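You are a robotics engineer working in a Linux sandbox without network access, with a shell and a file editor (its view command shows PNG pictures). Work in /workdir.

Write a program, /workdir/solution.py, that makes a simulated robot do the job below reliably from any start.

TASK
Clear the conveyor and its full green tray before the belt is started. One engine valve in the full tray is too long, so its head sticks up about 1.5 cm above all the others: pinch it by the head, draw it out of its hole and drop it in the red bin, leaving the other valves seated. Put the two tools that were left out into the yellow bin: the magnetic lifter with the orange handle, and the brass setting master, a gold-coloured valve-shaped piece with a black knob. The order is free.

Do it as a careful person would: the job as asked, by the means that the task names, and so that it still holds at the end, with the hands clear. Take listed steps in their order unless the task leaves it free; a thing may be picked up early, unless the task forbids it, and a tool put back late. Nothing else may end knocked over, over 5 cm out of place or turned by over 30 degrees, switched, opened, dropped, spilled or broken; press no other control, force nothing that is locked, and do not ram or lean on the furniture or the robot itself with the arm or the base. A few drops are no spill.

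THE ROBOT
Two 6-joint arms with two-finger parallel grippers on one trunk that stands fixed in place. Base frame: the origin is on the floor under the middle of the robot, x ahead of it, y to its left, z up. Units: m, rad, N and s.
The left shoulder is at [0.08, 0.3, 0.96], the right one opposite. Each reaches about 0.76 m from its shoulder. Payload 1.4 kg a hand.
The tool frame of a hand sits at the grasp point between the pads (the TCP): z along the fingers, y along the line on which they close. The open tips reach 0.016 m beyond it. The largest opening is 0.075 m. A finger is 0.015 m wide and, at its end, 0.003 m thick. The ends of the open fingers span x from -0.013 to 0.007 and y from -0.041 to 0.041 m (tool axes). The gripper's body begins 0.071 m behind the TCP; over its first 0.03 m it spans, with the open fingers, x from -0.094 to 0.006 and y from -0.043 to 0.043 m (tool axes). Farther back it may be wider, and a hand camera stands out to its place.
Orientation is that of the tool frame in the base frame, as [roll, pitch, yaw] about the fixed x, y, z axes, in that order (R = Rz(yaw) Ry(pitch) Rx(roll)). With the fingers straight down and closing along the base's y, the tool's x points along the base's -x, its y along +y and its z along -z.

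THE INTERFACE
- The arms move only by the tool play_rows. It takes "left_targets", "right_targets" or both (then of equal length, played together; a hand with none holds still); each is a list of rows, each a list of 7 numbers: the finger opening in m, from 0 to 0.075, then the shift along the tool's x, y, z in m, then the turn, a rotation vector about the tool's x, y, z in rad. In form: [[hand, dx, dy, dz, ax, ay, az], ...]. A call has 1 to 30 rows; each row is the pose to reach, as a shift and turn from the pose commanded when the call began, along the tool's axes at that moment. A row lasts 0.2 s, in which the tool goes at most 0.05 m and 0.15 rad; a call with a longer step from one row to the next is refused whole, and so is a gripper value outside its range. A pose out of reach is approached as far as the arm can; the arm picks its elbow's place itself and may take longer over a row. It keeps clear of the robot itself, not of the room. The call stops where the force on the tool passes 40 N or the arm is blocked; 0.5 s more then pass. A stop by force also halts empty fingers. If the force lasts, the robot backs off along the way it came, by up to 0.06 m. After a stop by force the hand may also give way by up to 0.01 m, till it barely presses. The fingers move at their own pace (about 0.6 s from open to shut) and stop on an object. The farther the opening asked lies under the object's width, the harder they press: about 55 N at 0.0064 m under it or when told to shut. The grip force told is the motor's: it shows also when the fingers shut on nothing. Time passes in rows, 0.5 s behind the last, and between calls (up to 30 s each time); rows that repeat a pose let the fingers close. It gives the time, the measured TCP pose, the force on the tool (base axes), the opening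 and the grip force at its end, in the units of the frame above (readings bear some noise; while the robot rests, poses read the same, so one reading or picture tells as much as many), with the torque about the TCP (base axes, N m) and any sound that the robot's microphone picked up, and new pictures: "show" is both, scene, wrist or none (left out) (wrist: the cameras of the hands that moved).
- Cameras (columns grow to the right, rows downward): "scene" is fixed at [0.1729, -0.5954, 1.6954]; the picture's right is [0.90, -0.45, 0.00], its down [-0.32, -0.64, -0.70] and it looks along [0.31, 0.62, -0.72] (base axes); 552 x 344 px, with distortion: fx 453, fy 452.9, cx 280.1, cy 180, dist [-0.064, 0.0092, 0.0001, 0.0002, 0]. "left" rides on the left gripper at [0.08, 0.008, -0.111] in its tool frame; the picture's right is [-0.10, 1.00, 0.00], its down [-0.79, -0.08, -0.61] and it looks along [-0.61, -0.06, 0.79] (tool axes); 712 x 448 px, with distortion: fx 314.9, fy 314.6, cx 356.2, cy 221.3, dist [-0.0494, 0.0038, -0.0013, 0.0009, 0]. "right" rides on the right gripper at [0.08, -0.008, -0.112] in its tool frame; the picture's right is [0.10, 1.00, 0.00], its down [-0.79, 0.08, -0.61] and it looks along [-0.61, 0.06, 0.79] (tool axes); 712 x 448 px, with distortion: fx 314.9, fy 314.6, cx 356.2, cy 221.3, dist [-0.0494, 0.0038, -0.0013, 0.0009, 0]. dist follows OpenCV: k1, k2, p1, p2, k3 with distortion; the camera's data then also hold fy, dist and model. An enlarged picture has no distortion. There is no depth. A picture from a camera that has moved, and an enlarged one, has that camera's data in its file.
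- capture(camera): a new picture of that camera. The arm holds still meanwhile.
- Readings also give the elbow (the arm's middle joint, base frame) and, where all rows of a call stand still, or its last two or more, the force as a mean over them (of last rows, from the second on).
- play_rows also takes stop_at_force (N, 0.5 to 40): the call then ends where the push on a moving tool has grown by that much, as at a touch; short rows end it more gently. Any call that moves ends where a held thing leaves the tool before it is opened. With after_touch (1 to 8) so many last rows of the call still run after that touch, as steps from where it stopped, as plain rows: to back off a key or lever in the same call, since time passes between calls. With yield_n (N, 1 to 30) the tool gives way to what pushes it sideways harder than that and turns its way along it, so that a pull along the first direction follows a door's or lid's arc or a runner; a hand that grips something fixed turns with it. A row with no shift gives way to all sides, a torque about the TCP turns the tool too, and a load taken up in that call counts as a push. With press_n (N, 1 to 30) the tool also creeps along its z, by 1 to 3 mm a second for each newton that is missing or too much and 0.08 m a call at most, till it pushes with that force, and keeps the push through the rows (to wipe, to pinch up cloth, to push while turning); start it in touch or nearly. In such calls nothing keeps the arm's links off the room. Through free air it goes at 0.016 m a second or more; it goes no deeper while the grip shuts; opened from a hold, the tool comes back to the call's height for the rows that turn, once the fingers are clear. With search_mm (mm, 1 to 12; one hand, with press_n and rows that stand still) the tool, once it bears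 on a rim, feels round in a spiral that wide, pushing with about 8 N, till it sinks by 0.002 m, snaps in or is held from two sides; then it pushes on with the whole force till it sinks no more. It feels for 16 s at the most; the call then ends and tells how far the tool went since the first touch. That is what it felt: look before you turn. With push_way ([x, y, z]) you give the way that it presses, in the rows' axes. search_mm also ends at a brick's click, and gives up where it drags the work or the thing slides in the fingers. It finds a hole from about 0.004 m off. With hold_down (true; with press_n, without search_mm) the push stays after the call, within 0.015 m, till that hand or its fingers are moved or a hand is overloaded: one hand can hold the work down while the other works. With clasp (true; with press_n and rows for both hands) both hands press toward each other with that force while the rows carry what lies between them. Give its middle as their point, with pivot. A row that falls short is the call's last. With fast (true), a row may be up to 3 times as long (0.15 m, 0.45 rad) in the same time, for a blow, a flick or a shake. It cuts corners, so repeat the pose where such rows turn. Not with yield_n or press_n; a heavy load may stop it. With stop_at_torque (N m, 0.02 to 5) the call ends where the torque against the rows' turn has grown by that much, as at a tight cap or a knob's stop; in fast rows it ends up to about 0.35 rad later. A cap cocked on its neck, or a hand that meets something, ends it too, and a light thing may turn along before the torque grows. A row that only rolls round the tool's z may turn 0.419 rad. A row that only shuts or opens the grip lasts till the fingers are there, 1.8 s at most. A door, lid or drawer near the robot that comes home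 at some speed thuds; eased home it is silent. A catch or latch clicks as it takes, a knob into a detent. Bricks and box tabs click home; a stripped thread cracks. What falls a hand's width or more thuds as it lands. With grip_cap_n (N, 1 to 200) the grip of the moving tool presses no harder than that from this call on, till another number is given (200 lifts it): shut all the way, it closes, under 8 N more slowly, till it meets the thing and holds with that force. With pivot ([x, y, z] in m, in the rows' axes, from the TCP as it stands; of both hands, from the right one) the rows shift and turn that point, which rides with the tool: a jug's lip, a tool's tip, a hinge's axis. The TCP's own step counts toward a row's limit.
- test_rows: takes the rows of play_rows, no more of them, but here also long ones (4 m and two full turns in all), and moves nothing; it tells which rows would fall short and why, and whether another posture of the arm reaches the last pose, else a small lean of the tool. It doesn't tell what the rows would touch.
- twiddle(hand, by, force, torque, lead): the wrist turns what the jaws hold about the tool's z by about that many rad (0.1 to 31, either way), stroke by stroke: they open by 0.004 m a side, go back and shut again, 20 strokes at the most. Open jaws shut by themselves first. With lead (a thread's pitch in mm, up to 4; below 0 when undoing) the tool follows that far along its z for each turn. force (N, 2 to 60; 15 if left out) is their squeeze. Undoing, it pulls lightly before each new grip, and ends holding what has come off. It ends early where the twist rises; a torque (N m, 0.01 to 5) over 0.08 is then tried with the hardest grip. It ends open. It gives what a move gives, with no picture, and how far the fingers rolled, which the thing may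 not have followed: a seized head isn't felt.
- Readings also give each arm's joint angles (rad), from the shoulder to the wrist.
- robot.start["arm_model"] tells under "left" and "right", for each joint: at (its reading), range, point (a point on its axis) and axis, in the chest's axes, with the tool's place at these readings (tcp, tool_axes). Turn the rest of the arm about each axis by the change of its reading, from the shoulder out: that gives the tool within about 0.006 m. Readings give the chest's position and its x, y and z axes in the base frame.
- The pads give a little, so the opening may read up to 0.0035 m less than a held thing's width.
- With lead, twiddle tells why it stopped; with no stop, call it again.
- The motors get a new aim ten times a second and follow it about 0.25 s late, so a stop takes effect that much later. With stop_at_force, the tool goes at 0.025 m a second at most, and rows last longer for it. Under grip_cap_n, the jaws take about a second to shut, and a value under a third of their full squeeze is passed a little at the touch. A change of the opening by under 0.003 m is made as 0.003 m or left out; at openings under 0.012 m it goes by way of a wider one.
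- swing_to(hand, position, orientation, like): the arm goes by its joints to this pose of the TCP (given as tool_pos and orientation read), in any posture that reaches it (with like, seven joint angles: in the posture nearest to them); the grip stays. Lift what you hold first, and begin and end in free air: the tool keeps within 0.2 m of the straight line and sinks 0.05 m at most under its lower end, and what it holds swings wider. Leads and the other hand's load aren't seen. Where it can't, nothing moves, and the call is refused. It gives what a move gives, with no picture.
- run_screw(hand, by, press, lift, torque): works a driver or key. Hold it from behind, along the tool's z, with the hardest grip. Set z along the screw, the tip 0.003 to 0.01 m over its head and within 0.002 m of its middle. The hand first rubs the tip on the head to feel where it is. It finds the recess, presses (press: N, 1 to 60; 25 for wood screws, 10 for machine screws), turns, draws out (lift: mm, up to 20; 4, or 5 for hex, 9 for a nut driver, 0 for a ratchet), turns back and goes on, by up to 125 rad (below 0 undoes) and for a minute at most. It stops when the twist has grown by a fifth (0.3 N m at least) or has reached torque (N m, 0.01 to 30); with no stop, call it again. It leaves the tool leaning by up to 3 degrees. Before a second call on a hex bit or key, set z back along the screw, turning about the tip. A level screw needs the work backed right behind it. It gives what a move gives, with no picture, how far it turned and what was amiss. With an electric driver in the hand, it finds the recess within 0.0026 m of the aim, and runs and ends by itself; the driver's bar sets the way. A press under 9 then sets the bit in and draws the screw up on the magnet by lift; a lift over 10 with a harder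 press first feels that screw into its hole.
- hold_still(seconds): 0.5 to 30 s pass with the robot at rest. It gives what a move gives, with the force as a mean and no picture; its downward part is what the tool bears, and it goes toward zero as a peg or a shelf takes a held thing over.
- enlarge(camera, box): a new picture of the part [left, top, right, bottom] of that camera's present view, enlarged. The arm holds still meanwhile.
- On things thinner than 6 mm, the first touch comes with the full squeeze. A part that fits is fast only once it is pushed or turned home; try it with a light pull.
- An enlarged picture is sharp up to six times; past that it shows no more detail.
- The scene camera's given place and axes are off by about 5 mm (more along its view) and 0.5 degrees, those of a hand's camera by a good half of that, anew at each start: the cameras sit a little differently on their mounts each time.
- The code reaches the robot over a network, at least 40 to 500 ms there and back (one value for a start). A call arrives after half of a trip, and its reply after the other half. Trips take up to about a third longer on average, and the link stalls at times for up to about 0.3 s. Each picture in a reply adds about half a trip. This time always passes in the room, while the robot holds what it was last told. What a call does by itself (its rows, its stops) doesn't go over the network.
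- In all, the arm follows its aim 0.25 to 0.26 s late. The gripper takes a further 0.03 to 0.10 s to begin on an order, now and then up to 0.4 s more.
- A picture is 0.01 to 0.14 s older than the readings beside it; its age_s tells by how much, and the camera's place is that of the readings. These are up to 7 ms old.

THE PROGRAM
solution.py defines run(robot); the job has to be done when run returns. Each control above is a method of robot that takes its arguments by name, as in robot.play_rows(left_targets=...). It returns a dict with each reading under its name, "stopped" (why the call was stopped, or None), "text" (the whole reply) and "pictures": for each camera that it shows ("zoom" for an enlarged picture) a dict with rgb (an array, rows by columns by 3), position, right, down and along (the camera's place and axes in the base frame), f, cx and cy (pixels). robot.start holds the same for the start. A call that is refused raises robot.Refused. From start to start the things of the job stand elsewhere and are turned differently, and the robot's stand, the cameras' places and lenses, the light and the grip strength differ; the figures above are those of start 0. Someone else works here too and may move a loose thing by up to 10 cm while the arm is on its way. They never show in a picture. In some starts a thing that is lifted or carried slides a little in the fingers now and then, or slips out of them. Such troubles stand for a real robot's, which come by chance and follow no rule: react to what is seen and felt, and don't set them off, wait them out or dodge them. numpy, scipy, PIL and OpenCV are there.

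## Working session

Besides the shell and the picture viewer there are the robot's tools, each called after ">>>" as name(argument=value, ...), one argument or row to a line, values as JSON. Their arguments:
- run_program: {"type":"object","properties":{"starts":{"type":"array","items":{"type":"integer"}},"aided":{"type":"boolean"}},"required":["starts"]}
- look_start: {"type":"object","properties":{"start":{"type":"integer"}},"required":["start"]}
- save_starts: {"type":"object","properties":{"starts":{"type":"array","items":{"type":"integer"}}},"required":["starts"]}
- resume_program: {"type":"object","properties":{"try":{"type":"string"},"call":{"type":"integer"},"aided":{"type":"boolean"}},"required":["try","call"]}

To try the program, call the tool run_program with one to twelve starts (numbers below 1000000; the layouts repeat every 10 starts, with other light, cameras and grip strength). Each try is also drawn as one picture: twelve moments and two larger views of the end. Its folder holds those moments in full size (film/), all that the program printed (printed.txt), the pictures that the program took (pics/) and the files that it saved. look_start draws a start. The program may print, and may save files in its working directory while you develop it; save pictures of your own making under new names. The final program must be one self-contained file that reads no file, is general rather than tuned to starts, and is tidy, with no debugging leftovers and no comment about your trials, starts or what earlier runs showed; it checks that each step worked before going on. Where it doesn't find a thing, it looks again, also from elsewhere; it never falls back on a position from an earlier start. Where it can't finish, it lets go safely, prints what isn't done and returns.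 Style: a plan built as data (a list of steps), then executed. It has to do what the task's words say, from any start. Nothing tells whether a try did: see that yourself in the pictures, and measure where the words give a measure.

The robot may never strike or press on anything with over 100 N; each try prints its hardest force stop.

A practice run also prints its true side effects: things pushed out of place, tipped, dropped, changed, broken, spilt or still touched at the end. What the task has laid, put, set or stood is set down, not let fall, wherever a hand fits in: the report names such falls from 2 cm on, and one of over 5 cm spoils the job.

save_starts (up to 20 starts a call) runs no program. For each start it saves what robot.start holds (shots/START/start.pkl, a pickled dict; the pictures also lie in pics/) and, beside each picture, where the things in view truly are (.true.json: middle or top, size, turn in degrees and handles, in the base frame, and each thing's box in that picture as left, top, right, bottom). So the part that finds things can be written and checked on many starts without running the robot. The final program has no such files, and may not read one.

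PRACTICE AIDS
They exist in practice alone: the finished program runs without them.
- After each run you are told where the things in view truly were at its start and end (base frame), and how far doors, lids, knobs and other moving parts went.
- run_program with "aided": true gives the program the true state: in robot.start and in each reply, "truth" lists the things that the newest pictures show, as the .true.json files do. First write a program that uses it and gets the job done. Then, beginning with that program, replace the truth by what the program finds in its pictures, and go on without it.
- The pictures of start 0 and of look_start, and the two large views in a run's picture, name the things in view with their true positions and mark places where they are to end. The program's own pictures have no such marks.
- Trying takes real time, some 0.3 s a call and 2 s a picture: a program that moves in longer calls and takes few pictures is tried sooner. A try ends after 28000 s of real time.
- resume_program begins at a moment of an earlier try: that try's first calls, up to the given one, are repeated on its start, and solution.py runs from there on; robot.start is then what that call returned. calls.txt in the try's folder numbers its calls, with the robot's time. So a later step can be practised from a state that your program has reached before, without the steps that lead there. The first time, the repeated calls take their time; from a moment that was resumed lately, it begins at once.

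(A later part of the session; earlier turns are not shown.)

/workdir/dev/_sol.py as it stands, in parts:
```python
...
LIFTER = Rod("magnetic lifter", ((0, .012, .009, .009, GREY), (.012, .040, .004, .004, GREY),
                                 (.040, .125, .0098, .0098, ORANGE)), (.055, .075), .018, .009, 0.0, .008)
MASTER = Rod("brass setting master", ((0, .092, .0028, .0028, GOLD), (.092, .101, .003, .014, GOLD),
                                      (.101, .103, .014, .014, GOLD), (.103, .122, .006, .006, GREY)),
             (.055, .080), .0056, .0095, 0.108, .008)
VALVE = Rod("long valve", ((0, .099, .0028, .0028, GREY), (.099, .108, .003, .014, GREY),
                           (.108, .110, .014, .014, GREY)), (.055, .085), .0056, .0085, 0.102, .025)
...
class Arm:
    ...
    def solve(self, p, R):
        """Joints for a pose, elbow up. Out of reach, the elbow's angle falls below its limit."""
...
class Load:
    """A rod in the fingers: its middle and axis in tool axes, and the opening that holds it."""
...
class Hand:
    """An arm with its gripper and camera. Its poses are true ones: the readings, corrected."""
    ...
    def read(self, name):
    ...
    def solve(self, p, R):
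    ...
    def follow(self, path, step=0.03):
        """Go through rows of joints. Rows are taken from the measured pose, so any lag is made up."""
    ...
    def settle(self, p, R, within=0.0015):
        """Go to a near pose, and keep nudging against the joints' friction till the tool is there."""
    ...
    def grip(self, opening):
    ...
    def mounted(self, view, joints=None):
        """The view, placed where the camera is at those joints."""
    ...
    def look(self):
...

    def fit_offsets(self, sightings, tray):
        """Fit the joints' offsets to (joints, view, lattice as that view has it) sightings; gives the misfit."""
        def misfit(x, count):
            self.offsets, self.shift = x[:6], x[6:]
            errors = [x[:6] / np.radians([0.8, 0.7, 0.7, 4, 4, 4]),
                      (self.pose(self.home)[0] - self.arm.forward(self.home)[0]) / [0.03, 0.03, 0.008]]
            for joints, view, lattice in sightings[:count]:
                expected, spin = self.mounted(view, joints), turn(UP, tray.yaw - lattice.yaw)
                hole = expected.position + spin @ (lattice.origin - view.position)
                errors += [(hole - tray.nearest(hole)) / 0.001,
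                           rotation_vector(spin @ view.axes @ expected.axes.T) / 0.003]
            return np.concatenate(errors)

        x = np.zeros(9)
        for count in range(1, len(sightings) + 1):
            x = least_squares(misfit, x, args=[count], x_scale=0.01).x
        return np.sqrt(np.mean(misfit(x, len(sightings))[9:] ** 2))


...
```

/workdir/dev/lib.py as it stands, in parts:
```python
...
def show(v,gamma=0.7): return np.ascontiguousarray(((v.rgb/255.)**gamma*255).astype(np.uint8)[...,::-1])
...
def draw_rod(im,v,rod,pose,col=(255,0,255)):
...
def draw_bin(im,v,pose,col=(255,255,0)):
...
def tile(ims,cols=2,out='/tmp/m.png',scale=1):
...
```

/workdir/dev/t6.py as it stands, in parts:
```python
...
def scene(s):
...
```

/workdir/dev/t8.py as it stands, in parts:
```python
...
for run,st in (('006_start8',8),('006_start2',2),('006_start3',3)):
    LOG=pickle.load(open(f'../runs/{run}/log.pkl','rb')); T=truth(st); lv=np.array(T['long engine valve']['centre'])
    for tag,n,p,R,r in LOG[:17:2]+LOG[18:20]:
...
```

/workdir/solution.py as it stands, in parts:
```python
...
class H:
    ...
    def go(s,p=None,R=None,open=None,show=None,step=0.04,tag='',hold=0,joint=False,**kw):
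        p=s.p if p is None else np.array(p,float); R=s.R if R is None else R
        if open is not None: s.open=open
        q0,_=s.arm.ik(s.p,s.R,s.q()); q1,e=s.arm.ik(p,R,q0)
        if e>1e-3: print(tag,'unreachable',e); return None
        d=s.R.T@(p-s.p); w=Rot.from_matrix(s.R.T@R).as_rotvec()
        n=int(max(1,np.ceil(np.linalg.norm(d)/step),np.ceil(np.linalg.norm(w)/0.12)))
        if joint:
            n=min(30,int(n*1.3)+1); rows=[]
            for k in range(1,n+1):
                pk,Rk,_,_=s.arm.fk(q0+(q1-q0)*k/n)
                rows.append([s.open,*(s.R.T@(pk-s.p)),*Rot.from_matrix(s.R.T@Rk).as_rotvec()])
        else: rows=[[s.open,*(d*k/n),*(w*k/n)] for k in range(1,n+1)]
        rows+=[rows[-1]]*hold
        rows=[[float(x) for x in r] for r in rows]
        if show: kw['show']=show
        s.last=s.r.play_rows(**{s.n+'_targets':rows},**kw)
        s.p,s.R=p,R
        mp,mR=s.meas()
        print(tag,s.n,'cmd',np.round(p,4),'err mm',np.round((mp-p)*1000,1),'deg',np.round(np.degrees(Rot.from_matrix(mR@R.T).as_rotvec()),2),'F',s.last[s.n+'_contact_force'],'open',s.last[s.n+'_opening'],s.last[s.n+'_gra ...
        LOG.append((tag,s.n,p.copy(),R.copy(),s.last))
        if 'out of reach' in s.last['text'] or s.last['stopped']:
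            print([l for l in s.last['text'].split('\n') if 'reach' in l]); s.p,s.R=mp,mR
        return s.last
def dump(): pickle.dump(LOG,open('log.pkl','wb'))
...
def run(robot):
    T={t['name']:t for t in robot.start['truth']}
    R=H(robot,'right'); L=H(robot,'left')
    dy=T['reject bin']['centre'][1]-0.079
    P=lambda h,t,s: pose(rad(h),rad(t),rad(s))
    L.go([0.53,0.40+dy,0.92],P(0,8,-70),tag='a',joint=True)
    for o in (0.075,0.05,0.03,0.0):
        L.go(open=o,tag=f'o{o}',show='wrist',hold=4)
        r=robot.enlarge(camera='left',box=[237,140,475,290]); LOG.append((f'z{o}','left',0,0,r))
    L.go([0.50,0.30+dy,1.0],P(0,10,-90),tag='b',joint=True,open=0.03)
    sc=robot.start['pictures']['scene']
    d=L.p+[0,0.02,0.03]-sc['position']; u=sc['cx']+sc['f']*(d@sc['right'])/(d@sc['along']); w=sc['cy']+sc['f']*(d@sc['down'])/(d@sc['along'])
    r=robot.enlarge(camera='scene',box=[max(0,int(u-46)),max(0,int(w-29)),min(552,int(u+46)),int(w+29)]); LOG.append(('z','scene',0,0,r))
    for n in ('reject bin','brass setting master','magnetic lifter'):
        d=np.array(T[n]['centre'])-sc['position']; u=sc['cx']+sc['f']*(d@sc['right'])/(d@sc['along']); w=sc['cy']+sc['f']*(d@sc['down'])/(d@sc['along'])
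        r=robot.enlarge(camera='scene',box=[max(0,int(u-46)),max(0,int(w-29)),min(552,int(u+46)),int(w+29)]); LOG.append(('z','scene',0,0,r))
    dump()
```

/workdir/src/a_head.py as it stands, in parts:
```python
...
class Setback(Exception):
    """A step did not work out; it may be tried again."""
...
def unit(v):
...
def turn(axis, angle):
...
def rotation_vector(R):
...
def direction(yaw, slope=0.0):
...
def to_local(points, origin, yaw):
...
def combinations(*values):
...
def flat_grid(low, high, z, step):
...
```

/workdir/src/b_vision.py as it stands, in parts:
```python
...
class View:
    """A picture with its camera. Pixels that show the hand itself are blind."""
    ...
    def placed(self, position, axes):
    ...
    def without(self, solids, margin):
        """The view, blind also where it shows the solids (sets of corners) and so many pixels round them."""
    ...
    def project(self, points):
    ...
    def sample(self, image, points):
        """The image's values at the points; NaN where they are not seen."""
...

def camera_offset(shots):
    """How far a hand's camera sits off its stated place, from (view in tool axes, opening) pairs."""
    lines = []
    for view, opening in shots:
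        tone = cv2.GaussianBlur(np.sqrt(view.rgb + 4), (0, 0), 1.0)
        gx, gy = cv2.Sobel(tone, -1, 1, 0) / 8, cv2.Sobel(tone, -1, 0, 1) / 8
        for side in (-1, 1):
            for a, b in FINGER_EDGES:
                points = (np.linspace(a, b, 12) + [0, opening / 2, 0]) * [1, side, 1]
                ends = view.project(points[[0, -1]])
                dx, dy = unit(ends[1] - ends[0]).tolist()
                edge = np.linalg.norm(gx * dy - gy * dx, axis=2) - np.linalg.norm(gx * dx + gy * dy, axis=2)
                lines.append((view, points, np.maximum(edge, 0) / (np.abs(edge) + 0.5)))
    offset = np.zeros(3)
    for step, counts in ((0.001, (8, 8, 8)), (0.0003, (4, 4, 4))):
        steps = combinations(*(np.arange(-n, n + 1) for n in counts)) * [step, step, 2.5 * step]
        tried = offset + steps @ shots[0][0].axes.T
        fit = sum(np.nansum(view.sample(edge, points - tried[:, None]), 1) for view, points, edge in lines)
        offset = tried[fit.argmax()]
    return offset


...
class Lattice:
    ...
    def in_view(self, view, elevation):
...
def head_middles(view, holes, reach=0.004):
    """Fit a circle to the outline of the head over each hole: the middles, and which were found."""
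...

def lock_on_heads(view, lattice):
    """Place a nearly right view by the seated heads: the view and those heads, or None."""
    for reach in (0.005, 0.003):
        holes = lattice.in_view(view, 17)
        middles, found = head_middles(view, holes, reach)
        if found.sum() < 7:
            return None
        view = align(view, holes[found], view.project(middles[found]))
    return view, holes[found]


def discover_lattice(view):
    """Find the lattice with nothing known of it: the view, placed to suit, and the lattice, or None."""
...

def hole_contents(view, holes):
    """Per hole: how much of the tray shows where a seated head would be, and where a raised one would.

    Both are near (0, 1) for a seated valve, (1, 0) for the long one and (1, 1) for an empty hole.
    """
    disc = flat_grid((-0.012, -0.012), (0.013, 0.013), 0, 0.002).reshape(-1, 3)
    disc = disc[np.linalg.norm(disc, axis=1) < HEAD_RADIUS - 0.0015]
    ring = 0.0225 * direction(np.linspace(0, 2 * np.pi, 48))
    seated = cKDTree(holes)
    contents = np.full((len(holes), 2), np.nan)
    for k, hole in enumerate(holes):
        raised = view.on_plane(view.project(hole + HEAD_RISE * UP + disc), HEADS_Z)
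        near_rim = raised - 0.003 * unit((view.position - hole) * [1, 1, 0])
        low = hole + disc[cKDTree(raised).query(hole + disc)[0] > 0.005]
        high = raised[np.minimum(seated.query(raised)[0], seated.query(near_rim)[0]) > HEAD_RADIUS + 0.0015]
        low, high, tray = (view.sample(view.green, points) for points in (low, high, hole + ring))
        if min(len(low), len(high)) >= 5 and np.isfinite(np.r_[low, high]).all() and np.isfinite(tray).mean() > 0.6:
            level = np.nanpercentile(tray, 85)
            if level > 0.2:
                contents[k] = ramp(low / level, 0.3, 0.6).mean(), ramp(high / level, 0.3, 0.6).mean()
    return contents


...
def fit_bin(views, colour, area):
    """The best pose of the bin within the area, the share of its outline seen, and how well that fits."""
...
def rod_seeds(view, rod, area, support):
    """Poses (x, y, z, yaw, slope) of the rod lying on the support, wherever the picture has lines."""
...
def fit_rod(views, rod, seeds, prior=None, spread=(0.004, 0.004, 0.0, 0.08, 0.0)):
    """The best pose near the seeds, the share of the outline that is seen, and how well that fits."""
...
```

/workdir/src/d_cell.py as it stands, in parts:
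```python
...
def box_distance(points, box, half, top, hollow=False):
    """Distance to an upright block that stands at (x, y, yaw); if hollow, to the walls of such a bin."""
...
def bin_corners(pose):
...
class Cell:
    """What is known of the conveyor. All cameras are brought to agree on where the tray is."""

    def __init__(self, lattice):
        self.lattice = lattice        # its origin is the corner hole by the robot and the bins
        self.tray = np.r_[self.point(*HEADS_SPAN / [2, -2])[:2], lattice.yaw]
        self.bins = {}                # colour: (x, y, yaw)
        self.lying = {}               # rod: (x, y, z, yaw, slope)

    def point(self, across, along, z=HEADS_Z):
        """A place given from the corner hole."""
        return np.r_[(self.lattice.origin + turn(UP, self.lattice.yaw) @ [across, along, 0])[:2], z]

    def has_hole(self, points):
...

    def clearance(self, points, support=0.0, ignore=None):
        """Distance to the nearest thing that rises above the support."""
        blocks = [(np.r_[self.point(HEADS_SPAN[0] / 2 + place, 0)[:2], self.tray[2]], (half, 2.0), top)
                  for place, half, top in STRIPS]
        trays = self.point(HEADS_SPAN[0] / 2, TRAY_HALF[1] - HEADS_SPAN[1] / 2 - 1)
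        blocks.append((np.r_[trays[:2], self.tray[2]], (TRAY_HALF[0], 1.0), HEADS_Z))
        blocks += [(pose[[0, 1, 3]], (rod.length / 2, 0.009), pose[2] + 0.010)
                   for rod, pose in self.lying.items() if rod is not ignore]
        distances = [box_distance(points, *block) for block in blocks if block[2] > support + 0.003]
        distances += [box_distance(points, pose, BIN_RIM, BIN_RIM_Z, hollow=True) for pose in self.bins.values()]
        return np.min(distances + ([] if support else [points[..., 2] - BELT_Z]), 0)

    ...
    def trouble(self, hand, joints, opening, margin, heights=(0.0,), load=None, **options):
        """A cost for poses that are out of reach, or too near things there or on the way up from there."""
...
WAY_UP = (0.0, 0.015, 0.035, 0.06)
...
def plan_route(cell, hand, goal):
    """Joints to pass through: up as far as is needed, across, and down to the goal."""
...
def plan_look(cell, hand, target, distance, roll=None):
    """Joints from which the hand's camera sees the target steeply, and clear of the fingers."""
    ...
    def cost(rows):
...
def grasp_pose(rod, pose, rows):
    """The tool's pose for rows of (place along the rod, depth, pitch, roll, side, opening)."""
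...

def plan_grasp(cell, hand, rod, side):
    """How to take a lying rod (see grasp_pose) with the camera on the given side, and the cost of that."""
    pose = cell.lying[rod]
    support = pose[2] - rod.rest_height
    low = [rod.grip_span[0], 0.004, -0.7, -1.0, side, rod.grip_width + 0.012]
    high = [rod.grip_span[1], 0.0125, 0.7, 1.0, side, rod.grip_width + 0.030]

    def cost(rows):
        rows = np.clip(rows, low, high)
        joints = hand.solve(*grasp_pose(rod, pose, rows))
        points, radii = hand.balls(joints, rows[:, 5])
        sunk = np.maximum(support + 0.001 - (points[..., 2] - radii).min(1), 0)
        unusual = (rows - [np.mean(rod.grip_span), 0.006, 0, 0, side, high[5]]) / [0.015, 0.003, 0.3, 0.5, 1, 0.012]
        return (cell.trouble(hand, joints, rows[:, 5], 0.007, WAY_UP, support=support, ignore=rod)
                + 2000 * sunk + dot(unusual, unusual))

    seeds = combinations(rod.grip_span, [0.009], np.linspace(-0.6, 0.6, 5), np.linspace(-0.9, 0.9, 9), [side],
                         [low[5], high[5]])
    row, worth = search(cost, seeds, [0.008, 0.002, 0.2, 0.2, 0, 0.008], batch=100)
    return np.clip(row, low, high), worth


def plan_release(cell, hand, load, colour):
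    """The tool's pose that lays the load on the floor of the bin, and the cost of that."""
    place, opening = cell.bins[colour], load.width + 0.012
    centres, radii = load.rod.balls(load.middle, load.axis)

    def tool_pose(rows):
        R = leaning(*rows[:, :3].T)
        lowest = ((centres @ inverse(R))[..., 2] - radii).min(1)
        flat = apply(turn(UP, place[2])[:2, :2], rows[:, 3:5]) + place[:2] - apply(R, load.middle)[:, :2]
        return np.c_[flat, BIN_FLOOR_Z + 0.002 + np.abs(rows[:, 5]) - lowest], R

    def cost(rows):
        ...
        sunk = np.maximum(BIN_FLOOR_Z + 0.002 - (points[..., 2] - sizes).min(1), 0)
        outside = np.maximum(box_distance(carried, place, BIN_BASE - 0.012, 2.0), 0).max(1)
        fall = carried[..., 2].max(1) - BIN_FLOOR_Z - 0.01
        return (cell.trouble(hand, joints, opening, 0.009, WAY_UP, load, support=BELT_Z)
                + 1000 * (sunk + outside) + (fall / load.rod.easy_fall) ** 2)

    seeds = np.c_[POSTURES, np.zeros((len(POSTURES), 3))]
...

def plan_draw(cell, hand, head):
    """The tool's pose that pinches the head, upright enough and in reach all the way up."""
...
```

```bash
cd /workdir; python3 - <<'E'
p='/workdir/src/d_cell.py'; s=open(p).read()
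s=s.replace('''        outside = np.maximum(box_distance(carried, place, BIN_BASE - 0.012, 2.0), 0).max(1)
        fall = carried[..., 2].max(1) - BIN_FLOOR_Z - 0.01
        return (cell.trouble(hand, joints, opening, 0.009, WAY_UP, load, support=BELT_Z)
                + 1000 * (sunk + outside) + (fall / load.rod.easy_fall) ** 2)
''','''        ends = carried[:, [0, -1]]
        lower, higher = np.take_along_axis(ends, np.argsort(ends[..., 2:], 1), 1).swapaxes(0, 1)
        landed = np.stack([lower, lower + (load.rod.length - 0.004) * unit((higher - lower) * [1, 1, 0])])
        outside = np.maximum(box_distance(landed, place, BIN_BASE - 0.011, 2.0), 0).max(0)
        return (cell.trouble(hand, joints, opening, 0.009, WAY_UP, load, support=BELT_Z) + 1000 * (sunk + outside)
                + ((higher[:, 2] - BIN_FLOOR_Z - 0.01) / load.rod.easy_fall) ** 2 + 0.3 * (joints[:, 5] - roll) ** 2)
''')
s=s.replace('''def plan_release(cell, hand, load, colour):
    """The tool's pose that lays the load on the floor of the bin, and the cost of that."""''','''def plan_release(cell, hand, load, colour, roll):
    """The tool's pose that lays the load in the bin with little change of the wrist's roll, and its cost."""''')
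open(p,'w').write(s)
E
cat > src/e_job.py <<'E'


# ---------------------------------------------------------------- the steps

class Job:
    def __init__(self, robot):
        self.robot = robot
        self.hands = {side: Hand(robot, side) for side in ("left", "right")}
        self.scene = View(robot.start["pictures"]["scene"])
        self.scene_turn = np.eye(3)   # corrects the scene camera's stated axes
        self.cell = None

    def go(self, hand, joints):
        hand.follow(plan_route(self.cell, hand, joints))

    def look_at(self, hand, target, distance=0.27, roll=None):
        self.go(hand, plan_look(self.cell, hand, target, distance, roll))
        return hand.look()

    def zoom(self, points):
        """An enlarged scene picture of the points."""
        pixels = np.clip(self.scene.project(points), 0, self.scene.size)
        box = [*map(int, pixels.min(0)), *map(int, pixels.max(0))]
        view = View(self.robot.enlarge(camera="scene", box=box)["pictures"]["zoom"])
        return view.placed(self.scene.position, self.scene_turn @ view.axes)

    def belt(self):
        """The corners of the conveyor's free stretch."""
        return np.array([self.cell.point(across, along, BELT_Z) for across in (-0.03, 0.38) for along in (0.02, 0.72)])

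    def find_tray(self):
        grid = flat_grid((0.25, -0.7), (0.85, 0.4), HEADS_Z, 0.005)
        green = np.nan_to_num(self.scene.sample(self.scene.green, grid)) > 0.25
        labels = ndimage.label(ndimage.binary_opening(ndimage.binary_closing(green, iterations=4), iterations=4))[0]
        if not labels.any():
            raise Setback("no green tray is in sight")
        tray = grid[labels == np.bincount(labels[labels > 0]).argmax()]
        view = self.zoom(tray[tray[:, 1] > tray[:, 1].max() - 0.4])
        found = discover_lattice(view)
        locked = found and lock_on_heads(*found)
        if not locked:
            raise Setback("the heads in the tray cannot be made out")
        lattice = found[1]
        places = np.sort(to_local(locked[1], lattice.origin, lattice.yaw), 0)
        corner = lattice.origin + turn(UP, lattice.yaw) @ [places[1, 0], places[-2, 1], 0]
        self.scene_turn = locked[0].axes @ view.axes.T @ self.scene_turn
        self.scene = self.scene.placed(locked[0].position, locked[0].axes @ view.axes.T @ self.scene.axes)
        self.cell = Cell(lattice, corner)

    def find_bins(self):
        view = self.zoom(self.belt())
        for colour, shade in BIN_COLOURS.items():
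            pose, seen, fit = fit_bin([view], shade, (self.belt().min(0), self.belt().max(0)))
            if seen < 0.5 or fit < 0.3:
                raise Setback(f"the {colour} bin is not in sight")
            self.cell.bins[colour] = pose

    def calibrate(self, side):
        hand, cell = self.hands[side], self.cell
        inner = HEADS_SPAN / 2 - 0.1
        nearest = np.clip(to_local(hand.arm.points[0], cell.tray, cell.tray[2]), -inner, inner)
        target = cell.point(*(nearest + HEADS_SPAN / [2, -2]))
        shots, sightings = [], []
        for roll in (0, 0.9, -0.9, 0.45, -0.45, 1.3, -1.3):
            view = self.look_at(hand, target, roll=roll)
            shots.append((view.placed(hand.camera.position, hand.camera.axes), hand.opening))
            found = discover_lattice(view)
            locked = found and lock_on_heads(*found)
            if locked:
                sightings.append((hand.joints, locked[0], found[1]))
                hand.fit_offsets(sightings, cell.lattice)
            if len(sightings) == 3:
                break
        hand.camera = hand.camera.placed(hand.camera.position + camera_offset(shots), hand.camera.axes)
        if len(sightings) < 2 or hand.fit_offsets(sightings, cell.lattice) > 3:
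            raise Setback(f"the {side} hand's pictures of the tray do not agree")
        hand.shift = hand.shift + cell.miscount([hand.mounted(view, joints) for joints, view, _ in sightings])
        hand.calibrated = True

    def spot_rod(self, view, rod, area):
        view = view.without([bin_corners(pose) for pose in self.cell.bins.values()], 3)
        seeds = rod_seeds(view, rod, area, BELT_Z)
        if len(seeds):
            pose, seen, fit = fit_rod([view], rod, seeds)
            if seen > 0.35 and fit > 0.6:
                return pose

    def check_bins(self, view):
        for colour, pose in self.cell.bins.items():
            new, seen, fit = fit_bin([view], BIN_COLOURS[colour], (pose[:2] - 0.12, pose[:2] + 0.12))
            if seen > 0.6 and fit > 0.6:
                self.cell.bins[colour] = new

    def find_rod(self, hand, rod):
        cell = self.cell
        places = [cell.point(0.15, along, BELT_Z) for along in (0.33, 0.5, 0.15)]
        for target in ([cell.lying[rod][:3]] if rod in cell.lying else []) + places:
            view = self.look_at(hand, target, 0.3)
            self.check_bins(view)
            pose = self.spot_rod(view, rod, (self.belt().min(0), self.belt().max(0)))
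            if pose is not None:
                cell.lying[rod] = pose
                return
        raise Setback(f"the {rod.name} is not in sight")

    def pick(self, hand, rod, colour):
        cell, options = self.cell, []
        for side in (-1, 1):
            row, worth = plan_grasp(cell, hand, rod, side)
            p, R = grasp_pose(rod, cell.lying[rod], row)
            load = Load(rod, (cell.lying[rod][:3] - p) @ R, direction(*cell.lying[rod][3:]) @ R, rod.grip_width)
            options.append((worth + plan_release(cell, hand, load, colour, hand.solve(p, R)[5])[2], worth, row, load))
        _, worth, row, load = min(options, key=lambda option: option[0])
        if worth > 20:
            raise Setback(f"the {rod.name} lies where the fingers cannot take it")
        hand.grip(row[5])
        for height in (0.07, 0.025, 0.0):
            pose = cell.lying[rod]
            joints = hand.arm.raised(hand.solve(*grasp_pose(rod, pose, row)), height)
            if height > 0.05:
                self.go(hand, joints)
            hand.settle(*hand.pose(joints), 0.0015 + height / 10)
            new = self.spot_rod(hand.look(), rod, (pose[:2] - 0.05, pose[:2] + 0.05))
            if new is None or np.linalg.norm(new - pose) > 0.15 or np.linalg.norm(new[:2] - pose[:2]) > 0.015:
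                raise Setback(f"the {rod.name} is no longer where it was seen")
            cell.lying[rod] = new
        hand.settle(*grasp_pose(rod, cell.lying[rod], row))
        self.take(hand, rod, cell.lying[rod], rod.grip_width)
        hand.follow([hand.arm.raised(hand.joints, 0.06)], step=0.015)
        hand.look()

    def take(self, hand, rod, pose, width):
        hand.grip(0)
        if not max(0.001, width - 0.006) < hand.opening < width + 0.005:
            raise Setback(f"the fingers missed the {rod.name}")
        p, R = hand.pose()
        hand.load = Load(rod, (pose[:3] - p) @ R * [1, 0, 1], unit(direction(*pose[3:]) @ R * [1, 0, 1]), hand.opening)
        self.cell.lying.pop(rod, None)

    def put(self, hand, colour):
        cell, load = self.cell, hand.load
        p, R, worth = plan_release(cell, hand, load, colour, hand.joints[5])
        self.go(hand, hand.arm.raised(hand.solve(p, R), 0.085))
        self.check_bins(hand.look())
        p, R, worth = plan_release(cell, hand, load, colour, hand.joints[5])
        hand.settle(*hand.pose(hand.arm.raised(hand.solve(p, R), 0.075)), 0.003)
        hand.follow([hand.solve(p, R)], step=0.012)
        hand.settle(p, R, 0.003)
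        hand.look()
        hand.load = None
        hand.grip(load.width + 0.014)
        axis = R @ load.axis
        cell.lying[load.rod] = np.r_[(p + R @ load.middle)[:2], BIN_FLOOR_Z + load.rod.rest_height,
                                     np.arctan2(axis[1], axis[0]), load.rod.rest_slope]
        hand.follow([hand.arm.raised(hand.joints, 0.085)], step=0.015)
        hand.look()

    def stow(self, rod, colour):
        hand = self.hands["left"]
        self.find_rod(hand, rod)
        self.pick(hand, rod, colour)
        self.put(hand, colour)

    def find_long_valve(self, hand):
        cell = self.cell
        for across, along in ((0.18, -0.15), (0.18, -0.32), (0.28, -0.1), (0.28, -0.35), (0.05, -0.1), (0.05, -0.35)):
            locked = lock_on_heads(self.look_at(hand, cell.point(across, along)), cell.lattice)
            if locked:
                holes = cell.lattice.in_view(locked[0], 25)
                holes = holes[cell.has_hole(holes)]
                raised = np.nan_to_num(hole_contents(locked[0], holes) @ [1, -1], nan=-1)
                if raised.max() > 0.4:
                    return holes[raised.argmax()]
        raise Setback("no valve is seen to stand out")

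    def draw(self, hand, hole):
        head = hole + (HEAD_RISE - 0.001) * UP
        p, R = plan_draw(self.cell, hand, head)
        hand.grip(HEAD_OPENING)
        self.go(hand, hand.solve(p + 0.05 * UP, R))
        for height in (0.05, 0.02, 0.0):
            hand.settle(p + height * UP, R, 0.0015 + height / 10)
            view = hand.look()
            locked = lock_on_heads(view, self.cell.lattice)
            if locked:
                p = view.position + view.axes @ locked[0].axes.T @ (head - locked[0].position) - R @ HEAD_PINCH
        hand.settle(p, R)
        middle = p + R @ HEAD_PINCH - (VALVE.length / 2 - 0.001) * UP
        self.take(hand, VALVE, np.r_[middle, 0, np.pi / 2], 2 * HEAD_RADIUS)
        for low, high in ((0, 0.03), (0.03, 0.06), (0.06, DRAW)):
            hand.follow([hand.solve(p + height * UP, R) for height in np.arange(high, low + 0.001, -0.005)[::-1]])
            hand.look()
        hand.follow([hand.arm.raised(hand.joints, 0.03)], step=0.01)
        hand.look()

    def reject(self, colour):
        hand = self.hands["right"]
        self.draw(hand, self.find_long_valve(hand))
        self.put(hand, colour)

    def park(self, side):
        hand = self.hands[side]
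        self.go(hand, hand.home)


PLAN = [
    (Job.find_tray,),
    (Job.find_bins,),
    (Job.calibrate, "left"),
    (Job.stow, LIFTER, "yellow"),
    (Job.stow, MASTER, "yellow"),
    (Job.park, "left"),
    (Job.calibrate, "right"),
    (Job.reject, "red"),
    (Job.park, "right"),
]


def run(robot):
    job = Job(robot)
    for step, *arguments in PLAN:
        try:
            step(job, *arguments)
        except Setback as setback:
            print(step.__name__, setback)
E
python3 - <<'E'
p='/workdir/src/d_cell.py'; s=open(p).read()
s=s.replace('''    def __init__(self, lattice):
        self.lattice = lattice        # its origin is the corner hole by the robot and the bins
''','''    def __init__(self, lattice, corner):
        self.lattice = lattice
        self.corner = corner          # where the outermost rows of heads meet, by the robot and the bins
''')
s=s.replace('''        """A place given from the corner hole."""
        return np.r_[(self.lattice.origin + turn''','''        """A place given from the corner."""
        return np.r_[(self.corner + turn''')
s=s.replace('''    def clearance(self''','''    def miscount(self, views):
        """The shift by whole holes that makes the heads in the views fill the tray best."""
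        holes = [self.lattice.in_view(view, 22) for view in views]
        found = np.concatenate([head_middles(view, some)[1] for view, some in zip(views, holes)])
        shifts = combinations(np.arange(-2, 3), np.arange(-2, 3)) @ self.lattice.steps
        votes = self.has_hole(np.vstack(holes) + shifts[:, None]) @ np.where(found, 1, -0.4)
        return shifts[(votes - dot(shifts, shifts) / 0.02 ** 2).argmax()]

    def clearance(self''')
open(p,'w').write(s)
E
cat > dev/wrap.py <<'E'


# ======== DEV WRAPPER (not part of the final program) ========
import pickle as _pk, time as _tm, traceback as _tb, sys as _sys, builtins as _bi
_F = open("dbg.txt", "w"); _LOG = {"views": [], "calls": [], "truth": []}; _S = {"job": None, "n": 0, "t": 0, "T": {}}
np.set_printoptions(precision=4, suppress=True, linewidth=220)
def _say(*a): _bi.print(f"[{_S['n']:3d} {_S['t']:6.1f}]", *a, file=_F, flush=True)
def print(*a): _say("PRINT", *a); _bi.print(f"[{_S['n']}]", *a)
def _stack(): return ">".join(f.name for f in _tb.extract_stack() if f.name in vars(Job) and f.name != "__init__")
def _pack(v):
    return dict(png=cv2.imencode(".png", v.rgb.astype(np.uint8))[1], blind=np.packbits(v.blind > 0), position=v.position, axes=v.axes, focal=v.focal, centre=v.centre, dist=v.dist)
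class _Rob:
    def __init__(s, r): s.r, s.start, s.Refused = r, r.start, r.Refused; s.see(r.start)
    def see(s, o):
        _S["t"] = o.get("clock", _S["t"])
        for t in o.get("truth") or []:
            if t["name"] != "engine valve":
                old = _S["T"].get(t["name"]); _S["T"][t["name"]] = t
                if old is None or np.abs(np.subtract(old["centre"], t["centre"])).max() > 0.0015: _say("  truth", t["name"], t["centre"], t["yaw"], t["tilt"])
    def __getattr__(s, name):
        def call(**k):
            o = getattr(s.r, name)(**k); _S["n"] += 1; s.see(o)
            if o.get("stopped"): _say("STOPPED", o["stopped"])
            if name == "play_rows":
                h = "left" if "left_targets" in k else "right"
                _LOG["calls"].append((_S["n"], _stack(), h, k, {a: b for a, b in o.items() if a not in ("pictures", "truth")}))
            return o
        return call
def _state(): 
    c = _S["job"].cell
    return None if c is None else dict(origin=c.lattice.origin, yaw=c.lattice.yaw, corner=c.corner, bins=dict(c.bins), lying={r.name: p for r, p in c.lying.items()})
def _wrap(owner, name, after):
    f = owner[name] if isinstance(owner, dict) else getattr(owner, name)
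    def g(*a, **k):
        n = _S["n"]; o = f(*a, **k); after(o, a, k, _S["n"] - n); return o
    g.__name__ = name
    if isinstance(owner, dict): owner[name] = g
    else: setattr(owner, name, g)
def _view(o, a, k, n):
    d = dict(view=_pack(o), n=_S["n"], where=_stack(), truth=dict(_S["T"]), cell=_state())
    if isinstance(a[0], Hand):
        h = a[0]; d.update(side=h.side, pose=h.pose(), opening=h.opening, joints=h.joints, camera=(h.camera.position, h.camera.axes), load=h.load and (h.load.rod.name, h.load.middle, h.load.axis))
    _LOG["views"].append(d); _say("view", len(_LOG["views"]) - 1, d["where"], d.get("pose", [""])[0], d.get("opening", ""))
def _settled(o, a, k, n):
    p, R = a[0].pose(); _say("settle", n, "calls err", ((p - a[1]) * 1000).round(1), np.degrees(np.linalg.norm(rotation_vector(R.T @ a[2]))).round(1), "F", a[0].read("contact_force"))
_G = globals()
_wrap(Hand, "look", _view); _wrap(Job, "zoom", _view); _wrap(Hand, "settle", _settled)
_wrap(Hand, "grip", lambda o, a, k, n: _say("grip", round(a[1], 4), "->", a[0].opening, a[0].read("grasp_force")))
_wrap(Hand, "fit_offsets", lambda o, a, k, n: _say("offsets", np.degrees(a[0].offsets).round(2), (a[0].shift * 1000).round(1), "misfit", round(o, 2)))
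_wrap(Cell, "miscount", lambda o, a, k, n: _say("miscount", o))
_wrap(Cell, "__init__", lambda o, a, k, n: _say("cell", a[0].tray))
_wrap(_G, "camera_offset", lambda o, a, k, n: _say("camera_offset", (o * 1000).round(1)))
_wrap(_G, "fit_rod", lambda o, a, k, n: _say("fit_rod", a[1].name, o[0], *np.round(o[1:], 2)))
_wrap(_G, "fit_bin", lambda o, a, k, n: _say("fit_bin", a[1], o[0], *np.round(o[1:], 2)))
_wrap(_G, "lock_on_heads", lambda o, a, k, n: _say("lock", o and (len(o[1]), ((o[0].position - a[0].position) * 1000).round(1), np.degrees(rotation_vector(o[0].axes @ a[0].axes.T)).round(2))))
_wrap(_G, "hole_contents", lambda o, a, k, n: _say("holes", *[f"{a[1][i, :2].round(3)}{o[i].round(2)}" for i in np.argsort(-np.nan_to_num(o @ [1, -1], nan=-9))[:3]]))
_wrap(_G, "plan_grasp", lambda o, a, k, n: _say("plan_grasp", a[1].side, o[0], round(o[1], 2)))
_wrap(_G, "plan_release", lambda o, a, k, n: _say("plan_release", o[0], o[1][:, 2].round(2), "axis", (o[1] @ a[2].axis).round(2), round(o[2], 2)))
_wrap(Job, "__init__", lambda o, a, k, n: _S.update(job=a[0]))
_run = run
def run(robot):
    try: _run(_Rob(robot))
    except Exception: _say(_tb.format_exc()); _bi.print("CRASH", _tb.format_exc()[-600:])
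    _pk.dump(_LOG, open("log.pkl", "wb"))
E
cat > dev/mk.sh <<'E'
#!/bin/bash
cd /workdir
if [ "$1" = final ]; then cat src/*.py > solution.py; else cat src/*.py dev/wrap.py > solution.py; fi
python3 -m py_compile solution.py && rm -rf __pycache__ && wc -l solution.py
E
chmod +x dev/mk.sh; dev/mk.sh
```

```text
1193 solution.py
```

>>> run_program(
  starts=[8],
  aided=true,
)

```text
start 8: the program ran to its end; ended at 179 s after 78 calls; force stops 0; side effects: none; picture: runs/008_start8/film.png
truly, at the start (base frame, m): long engine valve middle [0.582, -0.288, 0.881], turned -180.0 degrees; reject bin middle [0.488, 0.079, 0.835], turned -90.0 degrees; brass setting master middle [0.468, 0.218, 0.814], turned 180.0 degrees; rework bin middle [0.608, 0.08, 0.835], turned -90.0 degrees; magnetic lifter middle [0.59, 0.277, 0.814], turned 180.0 degrees; engine valve middle [0.372, -0.453, 0.882], turned 180.0 degrees; engine valve middle [0.372, -0.5, 0.882], turned -180.0 degrees; engine valve middle [0.372, -0.406, 0.882], turned 180.0 degrees; engine valve middle [0.372, -0.547, 0.882], turned 180.0 degrees; engine valve middle [0.395, -0.476, 0.882], turned 180.0 degrees; engine valve middle [0.395, -0.429, 0.882], turned -180.0 degrees; engine valve middle [0.395, -0.523, 0.882], turned -180.0 degrees; engine valve middle [0.372, -0.359, 0.882], turned -180.0 degrees; engine valve middle [0.395, -0.382, 0.882], turned -180.0 degrees; engine valve middle [0.419, -0.453, 0.882], turned 180.0 degrees; engine valve middle [0.419, -0.5, 0.882], turned 180.0 degrees
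truly, at the end (base frame, m): long engine valve middle [0.582, -0.288, 0.881], turned -180.0 degrees; reject bin middle [0.488, 0.079, 0.835], turned -90.0 degrees; brass setting master middle [0.468, 0.218, 0.814], turned 180.0 degrees; rework bin middle [0.608, 0.08, 0.835], turned -90.0 degrees; magnetic lifter middle [0.628, 0.078, 0.818], turned 166.0 degrees; engine valve middle [0.372, -0.5, 0.882], turned -180.0 degrees; engine valve middle [0.372, -0.453, 0.882], turned 180.0 degrees; engine valve middle [0.372, -0.547, 0.882], turned 180.0 degrees; engine valve middle [0.372, -0.406, 0.882], turned 180.0 degrees; engine valve middle [0.395, -0.476, 0.882], turned 180.0 degrees; engine valve middle [0.395, -0.523, 0.882], turned -180.0 degrees; engine valve middle [0.395, -0.429, 0.882], turned -180.0 degrees; engine valve middle [0.419, -0.5, 0.882], turned 180.0 degrees; engine valve middle [0.419, -0.453, 0.882], turned 180.0 degrees; engine valve middle [0.395, -0.57, 0.882], turned -180.0 degrees; engine valve middle [0.372, -0.359, 0.882], turned -180.0 degrees
[57] stow the brass setting master is no longer where it was seen
[77] reject no valve is seen to stand out
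```

```bash
cd /workdir; cat runs/008_start8/dbg.txt; cat >> dev/lib.py <<'E'
def unpack(d):
    v=View.__new__(View); v.rgb=cv2.imdecode(d['png'],1).astype(np.float32); v.size=np.array(v.rgb.shape[1::-1])
    v.blind=np.unpackbits(d['blind'])[:v.size.prod()].reshape(v.rgb.shape[:2])
    for k in ('position','axes','focal','centre','dist'): setattr(v,k,d[k])
    return v
def runlog(name): return pickle.load(open(glob.glob(f'/workdir/runs/{name}*/log.pkl')[0],'rb'))
RODS={r.name:r for r in (LIFTER,MASTER,VALVE)}
def overlay(d,gamma=0.7,marks=True):
    v=unpack(d['view']); im=show(v,gamma)
    if marks and d['cell']:
        for p in d['cell']['bins'].values(): draw_bin(im,v,p)
        for n,p in d['cell']['lying'].items(): draw_rod(im,v,RODS[n],p)
        if d.get('load'):
            n,m,a=d['load']; p,R=d['pose']; a=R@a; draw_rod(im,v,RODS[n],np.r_[p+R@m,np.arctan2(a[1],a[0]),np.arcsin(a[2])],(0,255,0))
        cv2.drawContours(im,cv2.findContours(v.blind.copy(),cv2.RETR_LIST,cv2.CHAIN_APPROX_NONE)[0],-1,(90,60,0),1)
    return im
E
cat > dev/v.py <<'E'
from lib import *
a=sys.argv[1:]; kw=dict(cols=2,scale=1,gamma=0.7,marks=1)
while '=' in a[0]: k,v=a.pop(0).split('='); kw[k]=float(v)
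ims=[]
for x in a:
    if not x.isdigit() or x[0]=='0' and len(x)==3: L=runlog(x); name=x; continue
    d=L['views'][int(x)]; im=overlay(d,kw['gamma'],kw['marks']); cv2.putText(im,f"{name} {x} {d['where']}",(4,im.shape[0]-6),0,0.5,(0,255,255),1,cv2.LINE_AA); ims.append(im)
tile(ims,int(kw['cols']),scale=kw['scale'])
E
```

```text
[  0    0.0]   truth long engine valve [0.582, -0.288, 0.881] -180.0 1
[  0    0.0]   truth reject bin [0.488, 0.079, 0.835] -90.0 0
[  0    0.0]   truth brass setting master [0.468, 0.218, 0.814] 180.0 84
[  0    0.0]   truth rework bin [0.608, 0.08, 0.835] -90.0 0
[  0    0.0]   truth magnetic lifter [0.59, 0.277, 0.814] 180.0 90
[  1    0.0] view 0 find_tray  
[  1    0.0] lock (142, array([-0.8,  0.2,  0.8]), array([ 0.02, -0.04,  0.02]))
[  1    0.0] cell [ 0.5275 -0.3393  0.0045]
[  2    0.0] view 1 find_bins  
[  2    0.0] fit_bin 0 [0.4711 0.0876 1.5434] 1.0 0.71
[  2    0.0] fit_bin 2 [0.5907 0.0884 1.5752] 1.0 0.97
[  4    8.8] view 2 calibrate>look_at [ 0.3937 -0.1384  1.0487] 0.0749
[  4    8.8] lock (58, array([ 0.6, -0.4, -0.8]), array([-0.08, -0.06,  0.02]))
[  4    8.8] offsets [-0.01  0.23  0.03  1.63  0.7   0.67] [  4.6 -14.9  -7.7] misfit 0.05
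[  6   14.7] view 3 calibrate>look_at [ 0.4138 -0.1399  1.0364] 0.0749
[  6   14.7] lock (95, array([-0.3, -0. , -1.2]), array([-0.14, -0.17,  0.03]))
[  6   14.7] offsets [-0.27 -0.19 -0.15  2.11  0.53  0.38] [  3.5 -19.1 -11.5] misfit 0.6
[  8   23.3] view 4 calibrate>look_at [ 0.3699 -0.1685  1.0481] 0.0749
[  8   23.3] lock (72, array([-0.3, -0.8, -0.3]), array([ 0.07, -0.2 ,  0.05]))
[  8   23.3] offsets [-0.91 -0.2  -0.23  2.41  0.36 -0.1 ] [ -0.4 -22.7 -12. ] misfit 1.06
[  8   23.3] camera_offset [ 0.9 -1.5 -0.3]
[  8   23.3] offsets [-1.23  0.15 -0.02  1.82  0.19 -0.4 ] [ -2.7 -22.5  -8.5] misfit 0.97
[  8   23.3] miscount [-0.0235  0.0233  0.    ]
[ 10   31.1] view 5 stow>find_rod>look_at [0.4753 0.1693 0.9739] 0.0749
[ 10   31.1] fit_bin 0 [0.4608 0.0898 1.5935] 0.72 0.63
[ 10   31.1] fit_bin 2 [0.5741 0.0903 1.5669] 0.69 0.64
[ 10   31.1] fit_rod magnetic lifter [0.5541 0.2817 0.814  1.5641 0.    ] 0.41 0.74
[ 10   31.1] plan_grasp left [ 0.0638  0.0085 -0.0038 -0.0141 -1.      0.048 ] 0.68
[ 10   31.1] plan_release [0.5778 0.0908 0.83  ] [ 0.25 -0.06 -0.97] axis [0.25 0.97 0.  ] 0.24
[ 10   31.1] plan_grasp left [ 0.067   0.0084 -0.0091 -0.0138  1.      0.048 ] 0.7
[ 10   31.1] plan_release [0.5834 0.0961 0.8306] [ 0.28 -0.1  -0.95] axis [0.29 0.96 0.  ] 0.33
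[ 11   40.2] grip 0.048 -> 0.0479 0.2
[ 13   48.8] settle 0 calls err [ 0.8 -1.2 -1.3] 0.1 F [-14.   -0.7  -2. ]
[ 14   49.6] view 6 stow>pick [0.5398 0.28   0.8884] 0.0479
[ 14   49.6] fit_rod magnetic lifter [0.5546 0.2879 0.814  1.5752 0.    ] 1.0 0.79
[ 15   51.7] settle 1 calls err [-0.2 -0.7  1.4] 0.3 F [-10.3  -0.4  -0.1]
[ 16   52.5] view 7 stow>pick [0.5484 0.2882 0.8478] 0.0479
[ 16   52.5] fit_rod magnetic lifter [0.5552 0.2889 0.814  1.5773 0.    ] 1.0 0.78
[ 24   59.8] settle 8 calls err [0.3 0.6 4.5] 0.4 F [0.5 0.5 1.2]
[ 25   60.6] view 8 stow>pick [0.5554 0.2887 0.827 ] 0.0479
[ 25   60.6] fit_rod magnetic lifter [0.5555 0.2834 0.814  1.5465 0.    ] 1.0 0.69
[ 33   67.7] settle 8 calls err [ 0.2 -0.8  1.3] 0.1 F [-9.6 -0.1 -0.4]
[ 34   69.1] grip 0 -> 0.0198 54.4
[ 35   70.5]   truth magnetic lifter [0.579, 0.277, 0.864] 179.0 90
[ 36   71.2] view 9 stow>pick [0.5444 0.2823 0.8695] 0.0198
[ 36   71.2] plan_release [0.5805 0.0901 0.8303] [ 0.26 -0.06 -0.96] axis [ 0.24  0.97 -0.  ] 0.65
[ 37   76.2]   truth magnetic lifter [0.586, 0.09, 0.909] 166.0 90
[ 38   77.0] view 10 stow>put [0.5529 0.0971 0.915 ] 0.0198
[ 38   77.0] fit_bin 0 [0.4599 0.0845 1.576 ] 0.5 0.84
[ 38   77.0] fit_bin 2 [0.5814 0.0935 1.5495] 0.69 0.51
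[ 38   77.0] plan_release [0.5825 0.0897 0.8304] [ 0.26 -0.06 -0.96] axis [ 0.25  0.97 -0.  ] 0.65
[ 39   81.1]   truth magnetic lifter [0.597, 0.087, 0.904] 166.0 90
[ 40   82.1]   truth magnetic lifter [0.594, 0.088, 0.891] 166.0 90
[ 41   82.9]   truth magnetic lifter [0.595, 0.087, 0.894] 166.0 90
[ 41   82.9] settle 3 calls err [-0.3 -0.1 -1.8] 0.3 F [-2.   0.4 -0.5]
[ 42   84.9]   truth magnetic lifter [0.617, 0.081, 0.833] 166.0 90
[ 43   85.8]   truth magnetic lifter [0.615, 0.081, 0.819] 166.0 90
[ 44   86.6]   truth magnetic lifter [0.615, 0.081, 0.825] 166.0 90
[ 44   86.6] settle 2 calls err [-0.8 -0.  -0.2] 0.3 F [-7.4  2.8 -1.6]
[ 45   87.4] view 11 stow>put [0.5817 0.0897 0.8302] 0.0194
[ 46   89.3]   truth magnetic lifter [0.628, 0.078, 0.818] 166.0 90
[ 46   89.3] grip 0.0338 -> 0.0334 0.0
[ 48   91.8] view 12 stow>put [0.5585 0.0968 0.9023] 0.0334
[ 50   95.4] view 13 stow>find_rod>look_at [0.4909 0.2608 0.9766] 0.0334
[ 50   95.4] fit_bin 0 [0.4383 0.1164 0.0101] 0.38 0.69
[ 50   95.4] fit_bin 2 [0.5733 0.1449 1.677 ] 0.47 0.11
[ 50   95.4] fit_rod brass setting master [0.4358 0.224  0.8145 1.5932 0.108 ] 0.88 0.81
[ 50   95.4] plan_grasp left [ 0.0691  0.0071  0.0813 -0.016  -1.      0.0333] 0.26
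[ 50   95.4] plan_release [0.5579 0.0994 0.8283] [ 0.15 -0.01 -0.99] axis [0.1  0.99 0.09] 5.24
[ 50   95.4] plan_grasp left [ 0.0736  0.0063 -0.1251 -0.0035  1.      0.033 ] 0.4
[ 50   95.4] plan_release [0.5582 0.1085 0.8317] [ 0.18 -0.11 -0.98] axis [0.16 0.99 0.05] 4.34
[ 51  104.9] grip 0.033 -> 0.0334 0.1
[ 53  113.2] settle 0 calls err [ 0.7  0.4 -0.8] 0.2 F [ 4.6 -0.5  1.3]
[ 54  114.0] view 14 stow>pick [0.4126 0.2441 0.8861] 0.0334
[ 54  114.0] fit_rod brass setting master [0.4359 0.2279 0.8145 1.5881 0.108 ] 0.6 0.83
[ 56  117.0] settle 2 calls err [-0.1 -0.8 -0.8] 0.4 F [-1.  -0.3  1.2]
[ 57  117.8] view 15 stow>pick [0.4283 0.2425 0.8449] 0.0334
[ 57  117.8] fit_rod brass setting master [0.4371 0.2284 0.8145 1.5994 0.108 ] 0.91 0.59
[ 57  117.8] PRINT stow the brass setting master is no longer where it was seen
[ 60  126.8] view 16 calibrate>look_at [ 0.4205 -0.297   1.0613] 0.0749
[ 60  126.8] lock (100, array([-0.6,  0.8, -0.4]), array([-0.12, -0.12, -0.1 ]))
[ 60  126.8] offsets [ 0.13 -0.04 -0.06 -2.31  1.31 -4.86] [14.8 12.1 -1.8] misfit 0.03
[ 62  134.0] view 17 calibrate>look_at [ 0.4274 -0.332   1.0483] 0.0749
[ 62  134.0] lock (85, array([ 0.1, -0.1,  0.4]), array([0.02, 0.02, 0.  ]))
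[ 62  134.0] offsets [ 0.8  -0.45 -0.13 -1.73  1.6  -4.32] [17.7  8.6 -4.8] misfit 0.43
[ 65  144.0] view 18 calibrate>look_at [ 0.4168 -0.2482  1.0503] 0.0749
[ 65  144.0] lock (70, array([ 0.2, -0. ,  0.6]), array([ 0.01,  0.06, -0.02]))
[ 65  144.0] offsets [ 0.24  0.12 -0.41 -1.95  1.52 -4.88] [15.8 12.8 -2.1] misfit 0.76
[ 65  144.0] camera_offset [-0.7 -0.9 -1.4]
[ 65  144.0] offsets [ 0.46 -0.27 -0.47 -1.49  1.55 -4.65] [ -5.3 -11.6  -5.8] misfit 0.73
[ 65  144.0] miscount [-0.0235  0.0233  0.    ]
[ 67  151.6] view 19 reject>find_long_valve>look_at [ 0.4829 -0.2321  1.06  ] 0.0749
[ 67  151.6] lock (69, array([2.2, 0.7, 0.4]), array([ 0.26,  0.74, -0.12]))
[ 67  151.6] holes [ 0.398 -0.117][0.23 0.07] [ 0.422 -0.187][0.36 1.  ] [ 0.376 -0.468][0.06 0.7 ]
[ 69  155.5] view 20 reject>find_long_valve>look_at [ 0.4959 -0.3946  1.0536] 0.0749
[ 69  155.5] lock (75, array([2.9, 3.2, 0.2]), array([ 0.29,  0.56, -0.07]))
[ 69  155.5] holes [ 0.446 -0.257][0.03 0.21] [ 0.703 -0.186][0.   0.64] [ 0.656 -0.186][0.   0.72]
[ 71  159.8] view 21 reject>find_long_valve>look_at [ 0.5676 -0.1928  1.0462] 0.0749
[ 71  159.8] lock (61, array([ 4.6, -1.7, -0.4]), array([ 0.46,  1.27, -0.27]))
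[ 71  159.8] holes [ 0.492 -0.163][0.52 1.  ] [ 0.352 -0.304][0.36 1.  ] [ 0.516 -0.14 ][0.34 1.  ]
[ 73  164.2] view 22 reject>find_long_valve>look_at [ 0.579  -0.4102  1.0406] 0.0749
[ 73  164.2] lock (59, array([ 4.5,  2.3, -1.9]), array([0.49, 1.15, 0.05]))
[ 73  164.2] holes [ 0.353 -0.445][0.35 1.  ] [ 0.353 -0.398][0.35 1.  ] [ 0.471 -0.561][0.13 1.  ]
[ 75  169.5] view 23 reject>find_long_valve>look_at [ 0.3627 -0.1995  1.0584] 0.0749
[ 75  169.5] lock (30, array([ 4.2, -1.9,  1.8]), array([ 0.21,  1.  , -0.27]))
[ 75  169.5] holes [ 0.353 -0.398][0.15 1.  ] [ 0.445 -0.116][0.07 0.99] [ 0.376 -0.374][0.06 1.  ]
[ 77  173.6] view 24 reject>find_long_valve>look_at [ 0.3786 -0.4217  1.0602] 0.0749
[ 77  173.6] lock (72, array([0.8, 2.2, 1. ]), array([ 0.21,  0.23, -0.17]))
[ 77  173.6] holes [ 0.563 -0.28 ][0.54 0.26] [ 0.352 -0.257][0.15 0.01] [ 0.353 -0.351][0.42 1.  ]
[ 77  173.6] PRINT reject no valve is seen to stand out
```

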